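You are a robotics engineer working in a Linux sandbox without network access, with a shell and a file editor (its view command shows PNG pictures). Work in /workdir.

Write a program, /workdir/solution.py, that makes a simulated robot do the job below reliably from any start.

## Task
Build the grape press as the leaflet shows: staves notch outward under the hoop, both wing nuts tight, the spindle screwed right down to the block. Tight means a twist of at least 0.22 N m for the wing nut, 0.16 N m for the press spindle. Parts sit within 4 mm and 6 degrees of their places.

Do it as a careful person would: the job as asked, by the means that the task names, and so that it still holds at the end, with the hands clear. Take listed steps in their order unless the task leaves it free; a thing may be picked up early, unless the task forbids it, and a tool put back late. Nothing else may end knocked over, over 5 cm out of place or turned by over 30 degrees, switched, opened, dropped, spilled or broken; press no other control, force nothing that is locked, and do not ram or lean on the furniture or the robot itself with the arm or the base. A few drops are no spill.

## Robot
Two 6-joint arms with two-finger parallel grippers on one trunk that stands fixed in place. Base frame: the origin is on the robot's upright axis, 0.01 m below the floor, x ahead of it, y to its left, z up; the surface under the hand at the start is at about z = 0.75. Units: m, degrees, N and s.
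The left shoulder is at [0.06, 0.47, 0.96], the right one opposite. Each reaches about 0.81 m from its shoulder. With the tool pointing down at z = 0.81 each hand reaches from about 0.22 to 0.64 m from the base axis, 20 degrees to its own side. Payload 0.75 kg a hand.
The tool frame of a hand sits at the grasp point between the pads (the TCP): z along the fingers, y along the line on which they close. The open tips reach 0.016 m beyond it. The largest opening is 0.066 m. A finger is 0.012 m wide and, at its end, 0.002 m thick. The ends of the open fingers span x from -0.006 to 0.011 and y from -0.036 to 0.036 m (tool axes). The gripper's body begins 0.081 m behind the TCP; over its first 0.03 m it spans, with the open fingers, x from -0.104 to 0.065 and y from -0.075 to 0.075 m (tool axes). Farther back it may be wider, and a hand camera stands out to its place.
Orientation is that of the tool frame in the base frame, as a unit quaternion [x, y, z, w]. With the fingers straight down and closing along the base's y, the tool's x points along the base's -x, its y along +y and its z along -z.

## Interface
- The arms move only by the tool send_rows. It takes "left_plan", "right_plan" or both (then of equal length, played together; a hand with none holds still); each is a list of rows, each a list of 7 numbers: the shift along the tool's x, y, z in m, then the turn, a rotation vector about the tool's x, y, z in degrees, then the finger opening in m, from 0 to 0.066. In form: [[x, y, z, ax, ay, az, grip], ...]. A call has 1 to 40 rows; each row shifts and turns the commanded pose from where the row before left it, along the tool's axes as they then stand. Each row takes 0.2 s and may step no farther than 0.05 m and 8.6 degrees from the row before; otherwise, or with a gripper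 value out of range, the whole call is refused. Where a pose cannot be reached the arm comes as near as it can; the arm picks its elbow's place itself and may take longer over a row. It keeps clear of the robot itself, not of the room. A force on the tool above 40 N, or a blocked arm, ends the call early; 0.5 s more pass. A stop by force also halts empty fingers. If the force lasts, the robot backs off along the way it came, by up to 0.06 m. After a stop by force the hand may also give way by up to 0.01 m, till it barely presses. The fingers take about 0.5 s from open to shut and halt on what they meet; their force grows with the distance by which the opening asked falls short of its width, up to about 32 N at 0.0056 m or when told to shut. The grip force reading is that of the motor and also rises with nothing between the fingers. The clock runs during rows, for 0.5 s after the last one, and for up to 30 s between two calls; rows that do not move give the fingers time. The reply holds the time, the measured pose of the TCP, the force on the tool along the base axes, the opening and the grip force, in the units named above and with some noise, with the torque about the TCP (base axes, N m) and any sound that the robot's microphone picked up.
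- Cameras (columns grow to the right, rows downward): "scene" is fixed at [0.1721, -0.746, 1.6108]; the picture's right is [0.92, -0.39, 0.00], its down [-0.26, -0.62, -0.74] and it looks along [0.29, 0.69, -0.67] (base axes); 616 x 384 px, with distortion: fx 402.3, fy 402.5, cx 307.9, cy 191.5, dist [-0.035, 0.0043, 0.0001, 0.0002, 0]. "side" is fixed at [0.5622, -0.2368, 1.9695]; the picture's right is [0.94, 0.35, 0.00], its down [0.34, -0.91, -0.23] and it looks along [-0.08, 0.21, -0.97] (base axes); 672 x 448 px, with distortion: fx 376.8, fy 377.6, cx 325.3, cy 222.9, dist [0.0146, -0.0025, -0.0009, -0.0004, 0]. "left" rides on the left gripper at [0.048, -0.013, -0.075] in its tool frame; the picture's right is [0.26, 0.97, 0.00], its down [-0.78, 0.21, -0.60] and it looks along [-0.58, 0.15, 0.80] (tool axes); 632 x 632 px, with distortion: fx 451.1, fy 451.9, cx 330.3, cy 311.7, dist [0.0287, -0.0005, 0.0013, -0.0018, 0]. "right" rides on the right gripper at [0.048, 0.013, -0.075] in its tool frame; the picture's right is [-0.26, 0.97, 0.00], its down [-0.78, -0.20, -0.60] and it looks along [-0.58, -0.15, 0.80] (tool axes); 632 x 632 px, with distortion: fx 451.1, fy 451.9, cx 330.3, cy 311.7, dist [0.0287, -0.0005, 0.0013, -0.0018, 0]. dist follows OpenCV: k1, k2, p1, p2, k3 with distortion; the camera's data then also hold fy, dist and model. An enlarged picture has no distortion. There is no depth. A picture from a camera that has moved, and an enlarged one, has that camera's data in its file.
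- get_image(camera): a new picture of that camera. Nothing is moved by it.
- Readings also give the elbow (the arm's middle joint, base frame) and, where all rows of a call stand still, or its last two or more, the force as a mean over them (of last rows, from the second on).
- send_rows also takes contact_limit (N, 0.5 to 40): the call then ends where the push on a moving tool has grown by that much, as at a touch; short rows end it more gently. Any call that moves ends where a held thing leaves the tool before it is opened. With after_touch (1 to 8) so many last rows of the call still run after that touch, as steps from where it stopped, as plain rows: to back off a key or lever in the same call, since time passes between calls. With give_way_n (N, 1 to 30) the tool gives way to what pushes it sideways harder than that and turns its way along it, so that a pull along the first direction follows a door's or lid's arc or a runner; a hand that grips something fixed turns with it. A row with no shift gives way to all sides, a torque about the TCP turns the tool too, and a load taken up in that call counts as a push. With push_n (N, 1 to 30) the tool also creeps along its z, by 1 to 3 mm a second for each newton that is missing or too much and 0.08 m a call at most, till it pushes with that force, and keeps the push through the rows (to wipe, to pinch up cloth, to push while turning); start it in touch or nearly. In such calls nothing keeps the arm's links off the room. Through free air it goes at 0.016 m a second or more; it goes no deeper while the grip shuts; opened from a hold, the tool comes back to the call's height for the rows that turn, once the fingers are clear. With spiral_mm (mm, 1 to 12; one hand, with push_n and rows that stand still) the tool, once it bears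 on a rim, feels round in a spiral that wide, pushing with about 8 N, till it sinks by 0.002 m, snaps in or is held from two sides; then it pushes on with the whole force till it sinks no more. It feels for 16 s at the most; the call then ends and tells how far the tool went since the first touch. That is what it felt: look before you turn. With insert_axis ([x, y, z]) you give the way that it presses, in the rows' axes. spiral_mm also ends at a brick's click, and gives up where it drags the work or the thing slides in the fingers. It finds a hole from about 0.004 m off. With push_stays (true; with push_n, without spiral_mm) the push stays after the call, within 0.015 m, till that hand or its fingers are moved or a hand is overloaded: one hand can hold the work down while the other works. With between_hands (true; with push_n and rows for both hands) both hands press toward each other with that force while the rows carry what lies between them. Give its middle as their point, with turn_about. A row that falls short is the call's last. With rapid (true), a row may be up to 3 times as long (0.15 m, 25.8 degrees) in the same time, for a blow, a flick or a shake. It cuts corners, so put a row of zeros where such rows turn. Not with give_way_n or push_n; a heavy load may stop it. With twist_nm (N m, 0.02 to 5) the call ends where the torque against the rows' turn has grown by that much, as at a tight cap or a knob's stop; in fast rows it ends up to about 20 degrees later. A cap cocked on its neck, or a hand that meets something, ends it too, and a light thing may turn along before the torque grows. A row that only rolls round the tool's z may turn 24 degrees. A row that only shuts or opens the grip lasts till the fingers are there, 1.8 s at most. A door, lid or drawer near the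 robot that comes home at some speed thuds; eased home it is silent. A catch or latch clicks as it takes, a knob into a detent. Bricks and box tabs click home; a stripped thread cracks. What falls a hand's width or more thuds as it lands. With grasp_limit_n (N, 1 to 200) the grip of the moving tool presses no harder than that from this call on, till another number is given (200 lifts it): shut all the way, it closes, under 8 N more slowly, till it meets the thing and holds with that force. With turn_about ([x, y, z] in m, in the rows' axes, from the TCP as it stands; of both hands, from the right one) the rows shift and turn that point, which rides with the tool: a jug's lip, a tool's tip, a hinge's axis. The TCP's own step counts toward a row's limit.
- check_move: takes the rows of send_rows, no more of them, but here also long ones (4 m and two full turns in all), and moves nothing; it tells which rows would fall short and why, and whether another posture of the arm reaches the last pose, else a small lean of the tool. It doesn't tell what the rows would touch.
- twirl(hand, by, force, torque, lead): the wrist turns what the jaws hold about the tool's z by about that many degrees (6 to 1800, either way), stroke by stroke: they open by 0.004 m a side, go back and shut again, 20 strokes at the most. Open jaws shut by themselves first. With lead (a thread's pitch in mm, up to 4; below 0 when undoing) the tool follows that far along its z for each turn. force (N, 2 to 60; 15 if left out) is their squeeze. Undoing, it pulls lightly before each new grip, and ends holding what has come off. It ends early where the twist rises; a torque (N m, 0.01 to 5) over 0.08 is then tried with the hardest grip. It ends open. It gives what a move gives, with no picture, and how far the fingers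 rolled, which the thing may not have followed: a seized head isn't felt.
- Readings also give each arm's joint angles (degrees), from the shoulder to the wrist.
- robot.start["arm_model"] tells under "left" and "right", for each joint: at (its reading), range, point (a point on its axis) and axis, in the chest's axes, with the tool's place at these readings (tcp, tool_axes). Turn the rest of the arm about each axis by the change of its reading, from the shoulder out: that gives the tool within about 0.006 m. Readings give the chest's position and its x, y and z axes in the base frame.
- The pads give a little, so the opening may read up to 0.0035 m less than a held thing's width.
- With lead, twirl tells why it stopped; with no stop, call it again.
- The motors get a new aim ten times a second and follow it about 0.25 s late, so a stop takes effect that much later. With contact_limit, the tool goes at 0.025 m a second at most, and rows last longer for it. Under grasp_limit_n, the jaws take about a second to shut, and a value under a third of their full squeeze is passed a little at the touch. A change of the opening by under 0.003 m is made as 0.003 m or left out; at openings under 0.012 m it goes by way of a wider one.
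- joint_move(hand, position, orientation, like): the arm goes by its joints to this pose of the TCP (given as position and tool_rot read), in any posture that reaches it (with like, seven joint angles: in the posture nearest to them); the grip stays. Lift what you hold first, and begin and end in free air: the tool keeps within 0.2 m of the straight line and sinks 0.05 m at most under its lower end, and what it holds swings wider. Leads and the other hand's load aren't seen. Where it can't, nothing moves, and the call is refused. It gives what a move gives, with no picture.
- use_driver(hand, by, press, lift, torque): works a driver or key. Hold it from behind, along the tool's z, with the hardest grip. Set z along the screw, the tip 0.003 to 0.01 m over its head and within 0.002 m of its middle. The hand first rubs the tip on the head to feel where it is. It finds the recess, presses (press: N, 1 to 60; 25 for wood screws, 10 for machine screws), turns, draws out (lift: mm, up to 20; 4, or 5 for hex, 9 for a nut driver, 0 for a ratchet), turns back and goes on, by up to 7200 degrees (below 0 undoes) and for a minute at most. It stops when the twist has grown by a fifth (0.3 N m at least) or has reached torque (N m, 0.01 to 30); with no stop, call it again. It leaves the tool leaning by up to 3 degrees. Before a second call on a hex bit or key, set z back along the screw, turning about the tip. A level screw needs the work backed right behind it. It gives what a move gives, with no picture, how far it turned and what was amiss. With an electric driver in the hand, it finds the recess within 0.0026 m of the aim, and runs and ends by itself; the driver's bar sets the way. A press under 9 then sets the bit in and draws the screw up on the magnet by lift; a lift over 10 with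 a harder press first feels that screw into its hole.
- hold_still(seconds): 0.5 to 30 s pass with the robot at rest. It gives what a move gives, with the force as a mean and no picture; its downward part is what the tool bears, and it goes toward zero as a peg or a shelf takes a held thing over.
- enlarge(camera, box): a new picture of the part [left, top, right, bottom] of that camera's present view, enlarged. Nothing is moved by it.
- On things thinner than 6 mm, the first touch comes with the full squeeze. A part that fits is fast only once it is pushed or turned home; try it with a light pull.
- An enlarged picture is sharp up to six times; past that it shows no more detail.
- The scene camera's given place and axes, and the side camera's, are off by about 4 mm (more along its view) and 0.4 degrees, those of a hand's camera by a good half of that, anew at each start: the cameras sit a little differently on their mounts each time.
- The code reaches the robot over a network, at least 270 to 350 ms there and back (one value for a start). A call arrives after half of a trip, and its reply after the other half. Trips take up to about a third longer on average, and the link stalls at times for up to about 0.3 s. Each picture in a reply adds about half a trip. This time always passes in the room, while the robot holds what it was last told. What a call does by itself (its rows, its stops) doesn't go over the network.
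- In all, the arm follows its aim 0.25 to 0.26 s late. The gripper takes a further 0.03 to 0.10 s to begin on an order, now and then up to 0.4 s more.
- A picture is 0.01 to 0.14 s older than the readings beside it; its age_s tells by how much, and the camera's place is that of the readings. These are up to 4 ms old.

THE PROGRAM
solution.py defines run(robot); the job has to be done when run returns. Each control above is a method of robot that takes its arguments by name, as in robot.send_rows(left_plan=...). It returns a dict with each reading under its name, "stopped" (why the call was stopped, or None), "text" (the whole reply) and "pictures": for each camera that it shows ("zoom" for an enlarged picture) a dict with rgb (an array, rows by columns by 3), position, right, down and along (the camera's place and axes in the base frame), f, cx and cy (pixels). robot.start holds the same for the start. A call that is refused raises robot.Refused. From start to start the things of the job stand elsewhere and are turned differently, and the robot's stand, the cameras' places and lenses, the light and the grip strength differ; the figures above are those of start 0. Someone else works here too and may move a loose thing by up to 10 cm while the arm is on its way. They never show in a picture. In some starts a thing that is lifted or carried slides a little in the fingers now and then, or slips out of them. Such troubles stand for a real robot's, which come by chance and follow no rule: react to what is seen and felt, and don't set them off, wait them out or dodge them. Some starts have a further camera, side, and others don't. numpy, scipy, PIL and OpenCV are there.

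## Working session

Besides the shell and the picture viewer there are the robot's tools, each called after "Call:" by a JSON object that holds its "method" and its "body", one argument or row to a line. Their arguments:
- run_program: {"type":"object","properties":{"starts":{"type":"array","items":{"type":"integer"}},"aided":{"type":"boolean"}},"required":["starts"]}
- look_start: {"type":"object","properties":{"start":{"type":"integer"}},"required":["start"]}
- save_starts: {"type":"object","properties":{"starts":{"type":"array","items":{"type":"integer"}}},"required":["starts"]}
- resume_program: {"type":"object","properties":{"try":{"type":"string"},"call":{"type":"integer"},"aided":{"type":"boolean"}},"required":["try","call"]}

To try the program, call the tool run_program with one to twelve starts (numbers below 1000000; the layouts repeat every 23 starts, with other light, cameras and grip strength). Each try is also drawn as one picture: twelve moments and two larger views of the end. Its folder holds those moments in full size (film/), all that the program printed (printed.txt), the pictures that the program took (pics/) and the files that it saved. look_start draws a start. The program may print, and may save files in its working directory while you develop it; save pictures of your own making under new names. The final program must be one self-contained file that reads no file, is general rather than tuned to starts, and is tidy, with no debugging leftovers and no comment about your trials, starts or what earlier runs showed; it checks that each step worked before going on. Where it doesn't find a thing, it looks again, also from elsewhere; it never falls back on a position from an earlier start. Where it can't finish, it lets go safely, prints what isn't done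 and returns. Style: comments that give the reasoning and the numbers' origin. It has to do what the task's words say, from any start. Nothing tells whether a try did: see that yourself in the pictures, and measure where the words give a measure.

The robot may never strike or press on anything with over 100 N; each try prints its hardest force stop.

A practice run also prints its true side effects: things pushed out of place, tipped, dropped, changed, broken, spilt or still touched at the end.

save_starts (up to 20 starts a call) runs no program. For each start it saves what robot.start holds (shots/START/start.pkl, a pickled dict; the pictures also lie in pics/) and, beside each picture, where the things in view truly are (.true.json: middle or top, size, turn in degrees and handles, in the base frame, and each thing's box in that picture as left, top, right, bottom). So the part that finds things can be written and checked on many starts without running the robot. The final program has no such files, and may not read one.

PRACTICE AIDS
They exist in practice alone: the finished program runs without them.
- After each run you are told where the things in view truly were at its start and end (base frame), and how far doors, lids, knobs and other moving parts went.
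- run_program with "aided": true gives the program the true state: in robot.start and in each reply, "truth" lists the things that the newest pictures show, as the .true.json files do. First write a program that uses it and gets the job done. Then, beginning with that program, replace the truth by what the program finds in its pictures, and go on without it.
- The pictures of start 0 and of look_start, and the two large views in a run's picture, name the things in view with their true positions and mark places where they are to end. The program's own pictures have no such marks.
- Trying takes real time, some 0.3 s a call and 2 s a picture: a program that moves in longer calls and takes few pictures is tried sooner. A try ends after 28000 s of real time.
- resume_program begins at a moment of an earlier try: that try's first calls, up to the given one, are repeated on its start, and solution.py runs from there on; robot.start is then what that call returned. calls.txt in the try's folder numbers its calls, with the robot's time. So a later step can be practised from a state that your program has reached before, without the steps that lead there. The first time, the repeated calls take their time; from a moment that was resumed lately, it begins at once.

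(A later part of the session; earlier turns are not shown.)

```bash
cd /workdir; cat src/p4_plan.py
```

```text
# ---------------------------------------------------------------------------------------------
# Planning. Costs have no unit: about 1 is "a little awkward", infinite is "can't be done".
# ---------------------------------------------------------------------------------------------

AMPLE = 25  # room enough for fast moves, in which the soft arm is off its path by up to 15 mm
RUNG = 15  # between the heights of a way up
REGRASP_COST = 8
TABLE_SIDE = 540  # this far to either side of the press, a thing is well on the table
STEPS_UP = shift(np.outer([0, 25], Z))  # the hand comes and goes from straight above
# Dots stand farther apart behind the fingertips, and a wrong angle tells more there.
HAND_SLACK = np.clip(0.07 * (16 - hand_dots(0)[:, 2]), 0, 6)


def room(points, things, slack=0):
    """For each thing (row) and each set of points (column), their distance, up to AMPLE."""
    out = np.full((len(things), len(points)), float(AMPLE))
    points, slack = np.float32(points), np.broadcast_to(slack, points.shape[:2])
    low, high = points.min((0, 1)), points.max((0, 1))
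    for gaps, thing in zip(out, things):
        mesh = thing.kind.mesh
        if norm(thing.middle - np.clip(thing.middle, low, high)) < mesh.radius + AMPLE:
            local = apply(np.float32(inv(thing.pose)), points)
            near = (abs(local - np.float32(mesh.middle)) < np.ptp(mesh.corners, axis=0) / 2 + AMPLE).all(-1)
            apart = np.min([distance(solid, *local[near].T) for solid in thing.kind.solids], 0)
            if thing.kind is STAVE and thing.seat is not None:
                apart += 4  # loose in its pocket, its top gives way by that much to a fingertip
            np.minimum.at(gaps, np.nonzero(near)[0], apart - slack[near])
    return out


def strain(joints, give=0):
    """The cost of postures near a straight elbow or wrist, or near the end of the wrist's roll."""
    excess = [(62 - joints[..., 2]) / 7, (35 - joints[..., 4]) / 12, (abs(joints[..., 5]) - 145) / 15]
    return np.where(in_reach(joints, give), (np.maximum(excess, 0) ** 2).sum(0), np.inf)


def crowding(gap):
    return np.where(gap > 1, (5 / np.maximum(gap, 1)) ** 2, np.inf)


def grasp_cost(arm, tools, kg=0, give=0):
    """The cost of pinching from above, best with a level closing line, and of lifting; obstacles aside."""
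    cost = np.full(tools.shape[:-2], np.inf)
    fair = (tools[..., 2, 2] < -0.1 + 0.02 * give) & (abs(tools[..., 2, 1]) < 0.45)
    fair &= norm(apply(tools, np.negative(LINKS[5])) - arm.shoulder, axis=-1) < 640  # saves time
    if fair.any():
        # The camera sees a held thing best from below the fingers, with the tool leaning by some 30 degrees.
        tilt = np.degrees(np.arctan2(-tools[fair][:, 2, 0], -tools[fair][:, 2, 2]))
        joints = arm.solve(tools[fair])
        heavy = np.maximum(arm.burden(joints, kg) - (STALL - 1), 0) / 0.3
        cost[fair] = strain(joints, give) + ((tilt - 30) / 35) ** 2 + (4 * tools[fair][:, 2, 1]) ** 2 + heavy ** 2
    return cost


def grasps_of(kind):
    """Tool poses in a thing's frame, all round each pinch, and their widths."""
    tools, widths = [], []
    for (point, line, width), sign in itertools.product(kind.pinches, (1, -1)):
        frame = shift(point) @ yaw(heading(sign * line) - 90) @ turn(90 * sign * line[2] * X)
        tools.append(frame @ aimed(ORIGIN, 0, np.arange(-180, 180, 10)))
        widths += [width] * len(tools[-1])
    return np.concatenate(tools), np.array(widths)


def way_up(arm, tool, foot=TIP):
    """Joint readings that take a point of the tool, the foot of what it holds, straight up rung by rung.

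    Where the elbow would have to straighten, the tool leans back about that point instead: a degree
    gains some 4 mm. High up, where that no longer helps, the shoulder alone lifts on.
    """
    wrist = apply(tool, np.negative(LINKS[5]))
    shoulder = arm.shoulder + arm.faults[:3]
    leans = turn(np.outer(np.arange(0, 25, 0.25), apply(yaw(heading(wrist - shoulder)), -Y)), apply(tool, foot))
    rises = np.arange(20)[:, None] * RUNG * Z
    near = norm(apply(leans, wrist) + rises[:, None] - shoulder, axis=2) < max(587, norm(wrist - shoulder) + 2)
    joints = arm.solve(shift(rises) @ leans[near.argmax(1)] @ tool)
    last = int(np.cumprod((near.any(1) & in_reach(joints, 8))[1:]).sum())
    joints[last:] = joints[last]
    joints[last:, 1] -= np.arange(20 - last) * np.degrees(RUNG / norm(place_of(tool) - shoulder))
    return joints


# One carry: the tool's pose in the thing's frame, the pinch's width, where the thing is to go,
# and the number of that goal (None for a spot on the table).
Carry = namedtuple('Carry', 'cost arm grasp width target goal')


class Scene:
    """What stands where, and which moves that leaves."""

    def __init__(self, arms, base):
        self.arms, self.base, self.things = arms, base, [base]
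        self.table, self.stand = base.pose[2, 3], Thing(STAND, np.eye(4))

    def others(self, *left_out):
        held = [arm.held for arm in self.arms]
        return [thing for thing in (*self.things, self.stand) if thing not in left_out and thing not in held]

    def bodies(self, *left_out):
        return [thing.body for thing in self.others(self.stand, *left_out)]

    def unseated(self, kind):
        return [thing for thing in self.things if thing.kind is kind and thing.seat is None]

    def at_press(self, thing):
        return (abs(apply(inv(self.base.pose), thing.middle)[:2]) < [90, 135]).all()

    def missing(self, kind):
        return STOCK.get(kind, 1) - sum(thing.kind is kind for thing in self.things)

    def leeway(self, arm, joints):
        """For each posture, the room round forearm, open hand and what it holds."""
        frames = arm.frames(joints)
        dots = [hand_dots(arm.gap), apply(arm.in_hand, arm.held.kind.dots)] if arm.held else [hand_dots(WIDE_OPEN)]
        points = np.concatenate([apply(frames[5], np.concatenate(dots)), apply(frames[2], LINK_DOTS)], 1)
        return np.minimum(room(points, self.others()).min(0), points[..., 2].min(1) - self.table)

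    def route(self, arm, tool):
        """Joint readings that take the arm to a tool pose: up as far as needed, across, and down."""
        up, down = (way_up(arm, end, place_of(arm.in_hand) if arm.held else TIP) for end in (arm.tool, tool))
        # Along the way the arm needs to be no freer than it ever gets above its ends.
        free = [self.leeway(arm, way) for way in (up, down)]
        needed = min(AMPLE, *(gaps.max() for gaps in free)) - 2
        first, last = (np.flatnonzero(gaps > needed)[::2] for gaps in free)
        heights = [arm.frames(way)[5, :, 2, 3] for way in (up, down)]
        for i, j in sorted(itertools.product(first, last), key=lambda pair: sum(pair) + max(pair)):
            if arm.held and heights[0][i] < heights[1][j] - RUNG and i < first[-1]:
                continue  # a loaded shoulder falls behind, so it does its lifting first
            across = sweep([up[i], down[j]], arm)
            if self.leeway(arm, np.linspace(up[i], down[j], 2 * len(across))).min() > needed - 1:
                return np.concatenate([up[1:i + 1], across, down[:j][::-1]])
        return np.concatenate([up[1:], sweep([up[-1], PARKED, down[-1]], arm), down[-2::-1]])

    def way_in(self, arm):
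        """Joint readings that slide the held thing over the table till it is near enough for the shoulder to lift."""
        kind, liftable = arm.held.kind, STALL - 0.85
        if arm.burden(arm.joints, kind.kg) < liftable:
            return []
        inward = apply(yaw(heading(arm.shoulder - place_of(arm.tool))), X)
        tools = yaw(np.arange(-20, 21), arm.shoulder)[:, None] @ shift(np.outer(np.arange(16) * 12, inward)) @ arm.tool
        joints, dots = arm.solve(tools), np.concatenate([hand_dots(arm.gap), apply(arm.in_hand, kind.dots)])
        # Raised a little, so that what it lies on does not count.
        gaps = np.array([room(apply(above(row, 8), dots), self.others()).min(0) for row in tools])
        aside = abs((tools @ arm.in_hand)[..., 1, 3] - self.base.pose[1, 3])
        free = (gaps > min(gaps[20, 0] - 2, 12)) & in_reach(joints, 8) & (aside < max(aside[20, 0] + 5, TABLE_SIDE))
        unseen, ways, queue = set(map(tuple, np.argwhere(free))), {(20, 0): []}, [(20, 0)]
        for i, j in queue:
            for cell in (i, j + 1), (i - 1, j + 1), (i + 1, j + 1), (i - 1, j), (i + 1, j):
                if cell in unseen and cell not in ways:
                    ways[cell] = ways[i, j] + [joints[cell]]
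                    queue.append(cell)
        burdens = np.maximum(arm.burden(joints, kind.kg), liftable)
        return ways[min(ways, key=lambda cell: burdens[cell] + len(ways[cell]) / 500)]

    def obstacle_cost(self, arm, grasp, opening, kind, pose, others):
        points = apply(STEPS_UP @ pose @ grasp, hand_dots(min(opening, WIDE_OPEN)))
        own = room(points, [Thing(kind, pose)], HAND_SLACK / 2).min()
        if min(own, (points[0, :, 2] - HAND_SLACK).min() - self.table) < -0.5:
            return np.inf
        return float(crowding(room(points, others, HAND_SLACK).min()))

    def spots(self, thing):
        """Poses on free patches of the table, within easy reach, in which a thing can be set down."""
        places = np.array([(x, y, self.table + 10) for x in range(290, 600, 30) for y in range(-420, 421, 30)])
        size = norm(thing.kind.mesh.corners[:, :2], axis=1).max() + (25 if thing.kind is SPINDLE else 0)
        disc = np.concatenate([apply(yaw(np.arange(0, 360, 15)), r * X) for r in np.linspace(5, size + 30, 5)])
        gaps = [room(places[:, None] + rings, self.others(thing)).min(0) for rings in (disc * size / (size + 30), disc)]
        reach = norm([places - arm.shoulder for arm in self.arms], axis=2)
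        cost = crowding(gaps[0] / 3) + crowding(gaps[1] + 30) * 50 + np.maximum(240 + size - places[:, 0], 0) / 10
        chosen = []
        for wanted in (reach.max(0), reach[0], reach[1]) * 2:  # handy for both arms, for the left, for the right
            best = np.argmin(cost + ((wanted - 480) / 80) ** 2)
            if np.isfinite(cost[best]):
                chosen.append(places[best] - 10 * Z)
            cost = np.where(norm(places - places[best], axis=1) < 70, np.inf, cost)
        rests = [thing.kind.rests[0]]  # as it is meant to stand, or as it lies
        if abs(lean(thing.pose) - lean(rests[0])) > 45:
            rests.append(max(thing.kind.rests, key=lambda rest: rest[2, :3] @ thing.pose[2, :3]))
        turns = yaw(np.arange(0, 360 if lean(np.array(rests)).max() > 10 else thing.kind.period or 1, 15))
        return np.array([shift(place) @ way @ rest for place in chosen for way in turns for rest in rests]
                        ).reshape(-1, 4, 4)

    def plan(self, thing, goals, goal_costs=0, limit=np.inf, regrasps=(False, True)):
        """The first carry of the cheapest way to get a thing to one of the goals, or None.

        Costs start out without obstacles; those of the best way are filled in until it stays the best.
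        """
        others, kg = self.others(thing), thing.kind.kg
        holder = next((arm for arm in self.arms if arm.held is thing), None)
        grasps, widths = grasps_of(thing.kind)
        if holder:  # the grasp it has counts as one more, and may go a little past the limits
            grasps, widths = np.concatenate([grasps, inv(holder.in_hand)[None]]), np.r_[widths, holder.gap]
        first_spot = 1 + len(goals)
        best = None
        for regrasp in regrasps:
            if regrasp and limit < REGRASP_COST + np.min(goal_costs):
                break
            poses = np.concatenate([thing.pose[None], goals] + ([self.spots(thing)] if regrasp else []))
            cost = np.stack([grasp_cost(arm, poses[:, None] @ grasps, kg) for arm in self.arms], 1)  # pose, arm, grasp
            if holder:
                cost[0], cost[..., -1] = np.inf, np.inf
                cost[:, self.arms.index(holder), -1] = np.r_[0, grasp_cost(holder, poses[1:] @ grasps[-1], kg, 6)]
            cost[1:first_spot] += np.reshape(goal_costs, (-1, 1, 1))
            if thing.kind in (NUT, SPINDLE):  # the goals are turns about the thread; the first stroke must be long
                blocked = [np.isinf(np.roll(cost[1:first_spot], k, 0)) for k in range(1, len(goals) // 3 + 1)]
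                cost[1:first_spot] += 20 * np.maximum.accumulate(blocked).mean(0) ** 2
            checked = {(0, self.arms.index(holder), len(grasps) - 1)} if holder else set()
            while True:
                last = cost[1:first_spot].min(0)
                onward = np.r_[np.inf, np.zeros(len(goals)), REGRASP_COST + (cost[first_spot:] + last).min((1, 2))]
                total = cost[0] + cost + onward[:, None, None]
                stop, arm, grasp = np.unravel_index(total.argmin(), total.shape)
                if total.min() >= limit:
                    break
                nodes = [(0, arm, grasp), (stop, arm, grasp)]
                if stop >= first_spot:
                    second = np.unravel_index((cost[stop] + last).argmin(), last.shape)
                    nodes += [(stop, *second), (1 + cost[1:first_spot, second[0], second[1]].argmin(), *second)]
                if checked.issuperset(nodes):
                    limit = total.min()
                    best = Carry(limit, self.arms[arm], grasps[grasp], widths[grasp], poses[stop],
                                 stop - 1 if stop < first_spot else None)
                    break
                for node in set(nodes) - checked:
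                    opening = widths[node[2]] + (LET_GO if 0 < node[0] < first_spot else STRADDLE)
                    cost[node] += self.obstacle_cost(self.arms[node[1]], grasps[node[2]], opening, thing.kind,
                                                     poses[node[0]], others)
                    checked.add(node)
        return best

    def pocket_costs(self, pockets):
        """For each set of filled pockets (as bits), the least cost of filling the rest.

        Staves that are in get in the hand's way at the other pockets, so the order matters.
        """
        staves = [Thing(STAVE, pocket, pocket) for pocket in pockets]
        fixed = [thing for thing in self.things if thing.kind is not STAVE]
        grasps, widths = grasps_of(STAVE)
        loose = np.array([thing.middle for thing in self.things if thing.kind is STAVE])
        filled = (np.arange(256)[:, None] >> np.arange(8)) % 2 == 1
        step = np.full((256, 8), 1000.0)
        for arm, (k, stave) in itertools.product(self.arms, enumerate(staves)):
            # An arm that is far from the staves has to be handed each one.
            fetch = REGRASP_COST * np.mean(norm(loose - arm.shoulder, axis=1) > 700) / 2
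            costs = fetch + grasp_cost(arm, stave.pose @ grasps)
            for g in np.flatnonzero(np.isfinite(costs)):
                points = apply(STEPS_UP @ stave.pose @ grasps[g], hand_dots(widths[g] + LET_GO))
                gaps = room(points, staves + fixed, HAND_SLACK).min(1)
                gap = np.minimum(np.where(filled, gaps[:8], AMPLE).min(1), gaps[8:].min())
                step[:, k] = np.minimum(step[:, k], costs[g] + crowding(gap))
        rest = np.zeros(256)
        for bits in range(254, -1, -1):
            rest[bits] = min(step[bits, k] + rest[bits | 1 << k] for k in np.flatnonzero(~filled[bits]))
        return rest

    def viewpoints(self, arm, body, near):
        """Tool poses from which the hand's camera sees a body, the closest to it and to a posture first."""
        mesh, pose = body
        point = apply(pose, mesh.middle)
        ways = heading(point - arm.shoulder) + np.arange(-160, 161, 20)
        away, way, tilt = (a.ravel() for a in np.meshgrid([0, 40, 90, 160], ways, np.arange(-10, 71, 10)))
        tools = gazing(arm, point, max(140, 2.2 * mesh.radius + 50) + away, way, tilt)
        joints = arm.solve(tools)
        cost = strain(joints) / 2 + away / 50 + ((tilt - 25) / 30) ** 2 + abs(joints - near).max(1) / 40
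        ends = np.linspace(0, 0.9, 10)[:, None]
        for k in np.argsort(cost)[:np.isfinite(cost).sum()]:
            sight = point + (place_of(tools[k] @ arm.mount) - point) * (1 - ends)
            blockers = [thing for thing in self.others() if thing.seat is None and norm(thing.middle - point) > 20]
            if self.leeway(arm, joints[k:k + 1])[0] >= AMPLE - 1 and room(sight[None], blockers).min(initial=9) > 5:
                yield tools[k]


def gazing(arm, point, away, way, tilt):
    """Tool poses with a point so far from the camera, in the upper half of its picture, clear of the fingers."""
    seen = apply(arm.mount, np.multiply.outer(away, [0, -0.27, 0.96]))
    return aimed(point, way, tilt) @ shift(TIP - seen)
```

```bash
cd /workdir; cat src/p5_find.py src/p6_job.py
```

```text
# ---------------------------------------------------------------------------------------------
# Finding the press, calibrating the arms on it, and finding the parts
# ---------------------------------------------------------------------------------------------

SEEN, FAINT, PLAIN = 0.33, 0.42, 0.58  # supports: of a thing where it is expected, and of one found anew
# Pictures of these places, with y counted from the press, cover what the arms can reach of the table.
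PATCHES = [(x, side * y, 0) for side in (-1, 1) for x, y in ((300, 160), (500, 210), (700, 210),
                                                             (700, 450), (500, 450), (300, 450))]


def level(pose, height):
    return shift([*place_of(pose)[:2], height]) @ yaw(heading(pose[:3, 0]))


class Lookout:
    """Builds the scene from pictures and keeps it up to date."""

    def __init__(self, robot):
        self.robot = robot
        self.arms = [Arm(robot, name) for name in ('left', 'right')]
        self.fixed = [name for name in ('side', 'scene') if name in robot.start['pictures']]
        self.fixes = {name: np.eye(4) for name in self.fixed}  # from a fixed camera's given pose to its true one
        self.scene = None

    def go(self, arm, tool, opening=None):
        """Take an arm to a tool pose, with the other one out of the way."""
        for other in self.arms:
            if other is not arm:
                self.park(other)
        self.drive(arm, tool, opening)

    def drive(self, arm, tool, opening=None):
        for _ in range(4):  # near a straight elbow, the joints' friction alone can stop a call
            if arm.travel(self.scene.route(arm, tool), opening):
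                return
        raise Trouble(f'the {arm.name} arm keeps being stopped ({arm.stopped})')

    def park(self, arm):
        if abs(arm.joints - PARKED).max() > 8:
            self.drive(arm, arm.frames(PARKED)[5])
            arm.jump(PARKED)

    def picture(self, camera):
        view = View(self.robot.get_image(camera=camera)['pictures'][camera])
        view.pose = self.fixes[camera] @ view.pose
        return view

    def enlarged(self, camera, point, width):
        """A fixed camera's picture of a patch so wide round a point, or None if that is out of its view."""
        whole = View(self.robot.start['pictures'][camera])
        whole.pose = self.fixes[camera] @ whole.pose
        centre = whole.project(point)
        if (abs(centre - whole.size / 2) > whole.size / 2).any():
            return None
        share = np.clip(width * whole.f / norm(point - place_of(whole.pose)) / whole.size.min(), 1 / 6, 1)
        half = share * whole.size / 2
        centre = np.clip(centre, half, whole.size - half)
        view = View(self.robot.enlarge(camera=camera, box=np.int32(np.r_[centre - half, centre + half]).tolist())
                    ['pictures']['zoom'])
        view.pose = self.fixes[camera] @ view.pose
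        view.blockers += self.arms[0].bodies() + self.arms[1].bodies()
        return view

    def find_base(self):
        for arm in self.arms:
            arm.travel(sweep([arm.joints, PARKED], arm))
            arm.jump(PARKED)
        guess = shift([540, 0, 745])  # before the robot, on a table at about 0.75 m, spout towards it
        fit = locate([self.picture(camera) for camera in self.fixed], [(BASE.mesh, guess)], guess,
                     [200, 260, 0, 0, 0, 25], [200, 200, 8, 0.2, 0.2, 25], tries=12)
        pose = fit.move @ guess
        self.scene = Scene(self.arms, Thing(BASE, level(pose, np.clip(pose[2, 3], 720, 770))))
        self.middle = self.scene.base.pose @ shift(80 * Z)
        for camera in self.fixed:
            view = self.enlarged(camera, place_of(self.middle), 330)
            fit = locate([view], [self.scene.base.body], self.middle, [20, 20, 0, 0, 0, 3], [15, 15, 15, 0.6, 0.6, 2])
            self.fixes[camera] = inv(fit.move)

    def calibrate(self, arm):
        """Look at the press base from postures as unlike each other as can be had high above the table."""
        base = self.scene.base
        point = apply(base.pose, TRAY_TOP * Z)
        away, way, tilt, roll = (a.ravel() for a in np.meshgrid(
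            [270, 350, 430], heading(point - arm.shoulder) + np.arange(-50, 51, 25), [25, 40, 55, 70], [0, -70, 70, 150]))
        tools = gazing(arm, point, away, way, tilt)
        sight = point - place_of(tools @ arm.mount)
        tools = turn(sight * (roll / away)[:, None], point) @ tools
        joints = arm.solve(tools)
        dots = apply(inv(base.pose) @ tools, hand_dots(WIDE_OPEN))
        # 50 mm over the studs and short of the leaflet: the uncalibrated hand may be 25 mm off.
        joints = joints[(strain(joints) < 1) & (dots[..., 2].min(1) > STUD_TOP + 50) & (dots[..., 0].max(1) < 90)]
        chosen = [joints[abs(joints[:, [3, 5]]).sum(1).argmin()]]
        while len(chosen) < 9:
            unlike = norm((joints[:, None] - chosen) * [3, 2, 1.5, 1, 1.5, 0.6], axis=2).min(1)
            chosen.append(joints[unlike.argmax()])
        views = []
        while chosen:
            joints = chosen.pop(abs(np.array(chosen) - arm.joints).max(1).argmin())
            self.go(arm, arm.frames(joints)[5], WIDE_OPEN if len(chosen) % 2 else 50)
            views.append(arm.look())
            span = np.array([0, 0, 25, 10, 10, 9]) * (1 if len(arm.sightings) < 4 else 0.4)
            fit = locate(views[-1:], [base.body], views[-1].pose, span, [30, 30, 30, 9, 9, 9], tries=5)
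            fit = refine(views[-1:], [base.body], self.middle, [50] * 6, move=fit.move, reaches=(2,))
            if fit.support > 0.45:
                arm.sight(views[-1], fit, self.middle)
                arm.calibrate()
        if len(arm.sightings) < 5 or np.median(arm.calibrate()) > 4:
            raise Trouble(f'the {arm.name} arm could not be calibrated on the press base')
        return views

    def overlook(self, arm, point, aside):
        """A hand's picture of the table round a point, from above all that stands on it and so far to the left."""
        way = heading(point - arm.shoulder)
        away, ways, tilt = (a.ravel() for a in np.meshgrid(
            [400, 460, 520, 600], way + np.arange(-160, 161, 20), np.arange(-50, 51, 5)))
        tools = gazing(arm, point, away, ways, tilt)
        joints, wanted = arm.solve(tools), point + apply(yaw(way), [-200, aside, 400])
        cost = strain(joints) + (norm(place_of(tools @ arm.mount) - wanted, axis=1) / 80) ** 2
        cost += abs(joints - arm.joints).max(1) / 60
        low = apply(tools, hand_dots(WIDE_OPEN))[..., 2].min(1) < self.scene.table + LEAFLET_HIGH + AMPLE
        self.go(arm, tools[np.where(low, np.inf, cost).argmin()], WIDE_OPEN)
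        return arm.look()

    def survey(self, points, aside, cameras):
        """Pictures of points on the table from fixed cameras and from the nearer hand."""
        for arm in self.arms:
            self.park(arm)
        views = list(filter(None, [self.enlarged(camera, point, 380) for camera in cameras for point in points]))
        return views + [self.overlook(self.arms[int(point[1] < 0)], point, aside * (-1) ** k)
                        for k, point in enumerate(points)]

    def set_true(self, views):
        """Correct the poses of cameras on the things that are known already."""
        for view in views:
            fit = refine([view], self.scene.bodies(), self.middle, [2, 2, 2, 0.3, 0.3, 0.3], reaches=(6, 4, 3))
            if fit.support > FAINT and fit.count > 60:
                view.pose = inv(fit.move) @ view.pose

    def find_leaflet(self, views):
        base = self.scene.base
        guesses = base.pose @ shift([(x, y, 0) for x in (150, 230) for y in range(-160, 161, 80)])  # behind the press
        fit, guess = max(((locate(views, [(LEAFLET.mesh, guess)], guess, [40, 40, 0, 0, 0, 10],
                                  [50, 50, 1, 0.1, 0.1, 10], [base.body], tries=2), guess) for guess in guesses),
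                         key=lambda pair: merit(pair[0]))
        if fit.support > SEEN:
            self.scene.things.append(Thing(LEAFLET, fit.move @ guess))

    def find(self, kind, rests, views, centres, needed, loose=1):
        """Add the missing things of a kind to the scene, as far as the views give them the support needed."""
        scene, bare = self.scene, (centres[:, None] + apply(yaw(np.arange(0, 360, 20)), 50 * X)).reshape(-1, 3)
        while missing := scene.missing(kind):
            for view in views:  # the rack stays in, since staves are seen against it
                view.rule_out([thing.body for thing in scene.things if (kind, thing.kind) != (STAVE, RACK)], bare)
            seen = [recognise(clearest(views, kind, pose, scene.bodies()), kind, pose, 7, scene.bodies(), loose)
                    for pose in itertools.islice(hunches(views, kind, rests, centres), 10 + 2 * missing)]
            for pose, fit in sorted(seen, key=lambda pair: -pair[1].support):
                # Only the best of a round may be faint: the rest is clearer once that is accounted for.
                clear = fit.count > 60 and fit.support > (needed if scene.missing(kind) == missing else PLAIN)
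                gaps = room(apply(pose, np.vstack([kind.dots, kind.mesh.middle]))[:, None], scene.things).min(0)
                if scene.missing(kind) and clear and gaps.min() > -5 and gaps[-1] > 2:
                    scene.things.append(Thing(kind, pose))
            if scene.missing(kind) == missing:
                break

    def vanished(self, views, *left_out):
        """The loose things that the views should show, but don't."""
        for thing in self.scene.others(*left_out):
            if thing.kind.pinches and thing.seat is None:
                fits = [refine([view], [thing.body], shift(thing.middle), [3, 3, 2, 1, 1, 3], self.scene.bodies(thing))
                        for view in clearest(views, thing.kind, thing.pose, self.scene.bodies(thing))]
                supports = [fit.support for fit in fits if fit.count > 40]
                if supports and max(supports) < 0.27:
                    yield thing

    def search(self, views, centres, fallen):
        """Search squares of the table for all that the scene lacks; True once nothing is missing.

        fallen: things may also lie on their sides, lean on another or lie on the rack or the press's board.
        """
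        scene = self.scene
        for thing in list(self.vanished(views)):
            scene.things.remove(thing)
        if scene.missing(LEAFLET):
            self.find_leaflet(views)
        for needed in (PLAIN, FAINT):
            self.set_true(views)
            for kind in STOCK:
                self.find(kind, kind.rests[:1 if kind is STAVE and not fallen else None], views, centres, needed)
        for kind in STOCK if fallen else ():
            self.find(kind, [above(rest, height) for rest in kind.rests for height in (4, 16, 28)],
                      views, centres, FAINT, 20)
        return not any(scene.missing(kind) for kind in (LEAFLET, *STOCK))

    def take_stock(self, fallen=False):
        """Search the whole table, from other sides each time, till everything is found."""
        scene, views = self.scene, []
        origin = np.array([0, scene.base.pose[1, 3], scene.table])
        squares = origin + [(x, y, 0) for x in range(260, 830, SQUARE) for y in range(-585, 600, SQUARE)]
        for aside in (80, -160, 240):
            views += self.survey(origin + PATCHES, aside, () if views else self.fixed)
            if self.search(views, squares, fallen):
                return
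            fallen = True
        raise Trouble('not found: ' + ', '.join(kind.name for kind in (LEAFLET, *STOCK) if scene.missing(kind)))

    def find_askew(self, kind, poses, views):
        """Look for a thing at the press that stands as in one of the poses, or jammed askew there."""
        scene, spin = self.scene, kind.period / 2 if kind in (NUT, SPINDLE) else 8
        for span in [3, 3, 3, 2, 2, spin], [14, 14, 12, 18, 18, spin]:
            found = [(locate(clearest(views, kind, pose, scene.bodies()), [(kind.mesh, pose)],
                             shift(apply(pose, kind.mesh.middle)), span, span, scene.bodies(), tries=12), pose)
                     for pose in poses]
            fit, pose = max(found, key=lambda pair: merit(pair[0]))
            thing = Thing(kind, fit.move @ pose)
            twin = any(other.kind is kind and norm(other.middle - thing.middle) < 10 for other in scene.things)
            if fit.support > FAINT and fit.count > 60 and not twin:
                scene.things.append(thing)
                return True
        return False

    def find_again(self, thing, seats):
        """Find a lost thing: in the seat it was lost at, round about, or anywhere on the table."""
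        scene = self.scene
        scene.things.remove(thing)
        near, at_press = np.r_[thing.middle[:2], scene.table], scene.at_press(thing)
        views = self.survey(near + 100 * at_press * Z + np.outer([-40, 0, 40], X), 160, self.fixed)
        if at_press:
            self.set_true(views)
            nearest = sorted(seats, key=lambda seat: norm(place_of(seat) - place_of(thing.pose)))[:1]
            if self.find_askew(thing.kind, nearest + [thing.pose], views):
                return
        if not self.search(views, near + [(x, y, 0) for x in (-SQUARE, 0, SQUARE) for y in (-SQUARE, 0, SQUARE)], True):
            self.take_stock(fallen=True)


# ---------------------------------------------------------------------------------------------
# Taking and placing
# ---------------------------------------------------------------------------------------------

def misfit(kind, pose, seat):
    """How far a pose is from a seat: sideways, upward, in lean and in turn."""
    off = inv(seat) @ pose
    return np.array([norm((place_of(pose) - place_of(seat))[:2]), pose[2, 3] - seat[2, 3], lean(off),
                     abs(wrap(heading(off[:3, 0]), kind.period)) if kind.period else 0])


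class Handler(Lookout):
    """Takes parts and puts them down."""

    def close_views(self, arm, thing):
        """The hand's picture and, for a thing at the press, the fixed cameras', all set true on the press base."""
        views, base = [arm.look()], self.scene.base
        if self.scene.at_press(thing):
            width = 2.4 * thing.kind.mesh.radius + 40
            views += filter(None, [self.enlarged(camera, thing.middle, width) for camera in self.fixed])
            for view in views:
                fit = refine([view], [base.body], self.middle, [1, 1, 1, 0.2, 0.2, 0.2],
                             self.scene.bodies(base, thing) + [thing.body])
                if fit.support > 0.45 and fit.count > 60:
                    if view is views[0]:
                        arm.sight(view, fit, self.middle)
                        arm.calibrate()
                    view.pose = inv(fit.move) @ view.pose
        return views

    def inspect(self, arm, thing, near):
        """Look at a thing from close by and correct its pose; also see that its neighbours are still there."""
        for tool in itertools.islice(self.scene.viewpoints(arm, thing.body, near), 0, 12, 6):
            self.go(arm, tool, WIDE_OPEN)
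            views = [arm.look()]
            pose, fit = recognise(views, thing.kind, thing.pose, 12, self.scene.bodies(thing), thing.loose)
            if fit.support > FAINT and fit.count > 25:
                thing.pose = pose
                views += filter(None, [self.enlarged(camera, thing.middle, 380) for camera in self.fixed])
                for other in self.vanished(views, thing):
                    raise Lost(other)
                return
        raise Lost(thing)

    def check_place(self, views, thing, span, loose):
        """Correct the pose of a thing that is at most a few mm off."""
        fit = locate(views, [thing.body], shift(thing.middle), [span, span, 0, 0, 0, span],
                     [span / 2, span / 2, 0.7 * loose, 0.3 * loose, 0.3 * loose, span / 2], self.scene.bodies(thing))
        if fit.support < SEEN or fit.count < 25:
            raise Lost(thing)
        thing.pose = fit.move @ thing.pose

    def check_hold(self, arm):
        """See how a thing sits in the fingers now."""
        thing = arm.held
        thing.pose = arm.tool @ arm.in_hand
        views, others = self.close_views(arm, thing), self.scene.bodies()
        # It can slide between the pads and swing about the closing line; the rest is nearly fixed.
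        frame, freedom = arm.tool @ shift(TIP), np.array([1, 0.4, 1, 0.7, 2, 0.7])
        fit = locate(views, [thing.body], frame, np.zeros(6), freedom, others)
        for span in [8, 0, 8, 4, 20, 4], [15, 0, 15, 12, 50, 8]:
            wide = locate(views, [thing.body], frame, span, 5 * freedom, others)
            fit = wide if wide.support > fit.support + 0.08 else fit
            if fit.support > FAINT:
                break
        thing.pose = fit.move @ thing.pose
        arm.in_hand = inv(arm.tool) @ thing.pose

    def take(self, thing, carry):
        """Pinch a thing and lift it a little."""
        arm = carry.arm
        self.go(arm, above(thing.pose @ carry.grasp, 32), carry.width + STRADDLE)
        for height, span in (27, 6), (0, 3):
            arm.settle(above(thing.pose @ carry.grasp, height), within=(2, 3, 2))
            self.check_place([arm.look()], thing, span, thing.loose)
        arm.settle(thing.pose @ carry.grasp, within=(1, 1, 1.5))
        arm.grip(0)
        arm.held, arm.in_hand = thing, inv(arm.tool) @ thing.pose
        if slide := self.scene.way_in(arm):
            arm.travel(slide)
        arm.travel(way_up(arm, arm.tool, place_of(arm.in_hand))[1:4])
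        self.check_hold(arm)

    def bring(self, arm, pose, within):
        arm.settle(pose @ inv(arm.in_hand), place_of(arm.in_hand), within)

    def lower(self, arm, pose, beyond):
        """Take the held thing down to a pose and let the shoulder sink on by so much; gives how far it went on.

        Were the other joints to go on too, they would shove a thing that is held up sideways.
        """
        path = arm.line(arm.tool, pose @ inv(arm.in_hand), 1.5)
        sink = np.degrees(beyond / norm((place_of(pose) - arm.shoulder)[:2]))
        arm.follow(np.concatenate([path, path[-1] + np.outer([0.5, 1], [0, sink, 0, 0, 0, 0])]))
        return pose[2, 3] - (arm.tool @ arm.in_hand)[2, 3]

    def put(self, arm, seat, depth):
        """Lower the held thing into a seat whose last so many mm are a close fit. False if it won't go in.

        The arm lands within about 1 mm of its aim, which is more than some seats leave, so the thing
        pecks lightly at places round the aim till it sinks in.
        """
        thing = arm.held
        heights = np.arange(depth + 14, depth + 110, 8)
        gaps = room(apply(shift(np.outer(heights, Z)) @ seat, thing.kind.dots), self.scene.others()).min(0)
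        clear = heights[(gaps > 9).argmax()]  # from there down it may pass close by other things
        self.go(arm, above(seat, clear + 10) @ inv(arm.in_hand))
        self.bring(arm, above(seat, clear), (2, 3, 2))
        self.check_hold(arm)
        if clear > heights[0]:
            self.bring(arm, above(seat, clear - 3), (1.5, 3, 1.5))
            self.bring(arm, above(seat, heights[0] + 2), (2, 3, 2))
            self.check_hold(arm)
        self.bring(arm, above(seat, heights[0]), (1.2, 2, 1.5))
        for attempt in range(14):
            aim = shift(apply(yaw(137.5 * attempt), 0.5 * np.sqrt(max(attempt - 2, 0)) * X)) @ seat
            self.bring(arm, above(aim, depth + 2), (0.6, 1.2, 0.8))
            if not depth or self.lower(arm, above(aim, depth - 1), 6) > 2.5:
                self.lower(arm, seat, 5)
                self.check_hold(arm)
                if (misfit(thing.kind, thing.pose, seat) < [3, 2.5, 5, 5]).all():
                    return True
            self.bring(arm, above(seat, depth + 5), (2, 3, 2))
            self.check_hold(arm)
        return False

    def release(self, arm, thing, most=STRADDLE):
        """Take the push off, open by as much as the neighbours allow, and rise."""
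        arm.held = None
        arm.follow([arm.joints])
        openings = np.minimum(arm.gap + 1.5 + np.arange(LET_GO, most + 1, 2), WIDE_OPEN)  # the pads give by 1.5 mm
        hands = np.array([apply(arm.tool, hand_dots(opening)) for opening in openings])
        gaps = room(hands, self.scene.others(thing)).min(0)
        arm.grip(openings[np.cumprod(gaps > min(gaps[0], 7) - 0.5).sum() - 1])
        arm.travel(way_up(arm, arm.tool)[1:4])

    def set_down(self, arm, spot):
        """Leave the held thing on the table."""
        thing = arm.held
        if not self.put(arm, spot, 0):
            self.lower(arm, spot, 5)
        self.release(arm, thing)
        thing.pose = shift((place_of(thing.pose) - place_of(spot)) * [1, 1, 0]) @ spot

    def aside(self, thing):
        """The carry that takes a thing to the handiest free spot."""
        spots = self.scene.spots(thing)
        carry = self.scene.plan(thing, spots, regrasps=[False]) if len(spots) else None
        if not carry:
            raise Trouble(f'no hand can carry the {thing.kind.name} from where it is')
        return carry._replace(goal=None)

    def next_carry(self, things, goals, goal_costs):
        """Of some things the one that is cheapest to bring to a goal, and its next carry."""
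        chosen, best = things[0], None
        for thing in things:
            if carry := self.scene.plan(thing, goals, goal_costs, best.cost if best else np.inf):
                chosen, best = thing, carry
        return chosen, best or self.aside(chosen)

    def fetch(self, kind, goals, goal_costs):
        """Get a loose thing of a kind into a hand, held so that it can go to one of the goals. Gives that carry."""
        things = self.scene.unseated(kind)
        things = list(filter(self.scene.at_press, things)) or things  # one that sits badly is in the others' way
        for _ in range(5):
            thing, carry = self.next_carry(things, goals, goal_costs)
            things = [thing]
            self.inspect(carry.arm, thing, carry.arm.solve(thing.pose @ carry.grasp))
            self.take(*self.next_carry(things, goals, goal_costs))
            _, carry = self.next_carry(things, goals, goal_costs)
            if carry.goal is not None:
                return carry
            self.set_down(carry.arm, carry.target)
        raise Trouble(f'no grasp brings the {kind.name} to its place')

    def leave(self, arm):
        """Let go of a thing in its seat, and see how it sits then."""
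        thing = arm.held
        self.release(arm, thing)
        pose, fit = recognise(self.close_views(arm, thing), thing.kind, thing.pose, 4, self.scene.bodies(thing), 5)
        if fit.support < SEEN:
            raise Lost(thing)
        thing.pose = pose
```

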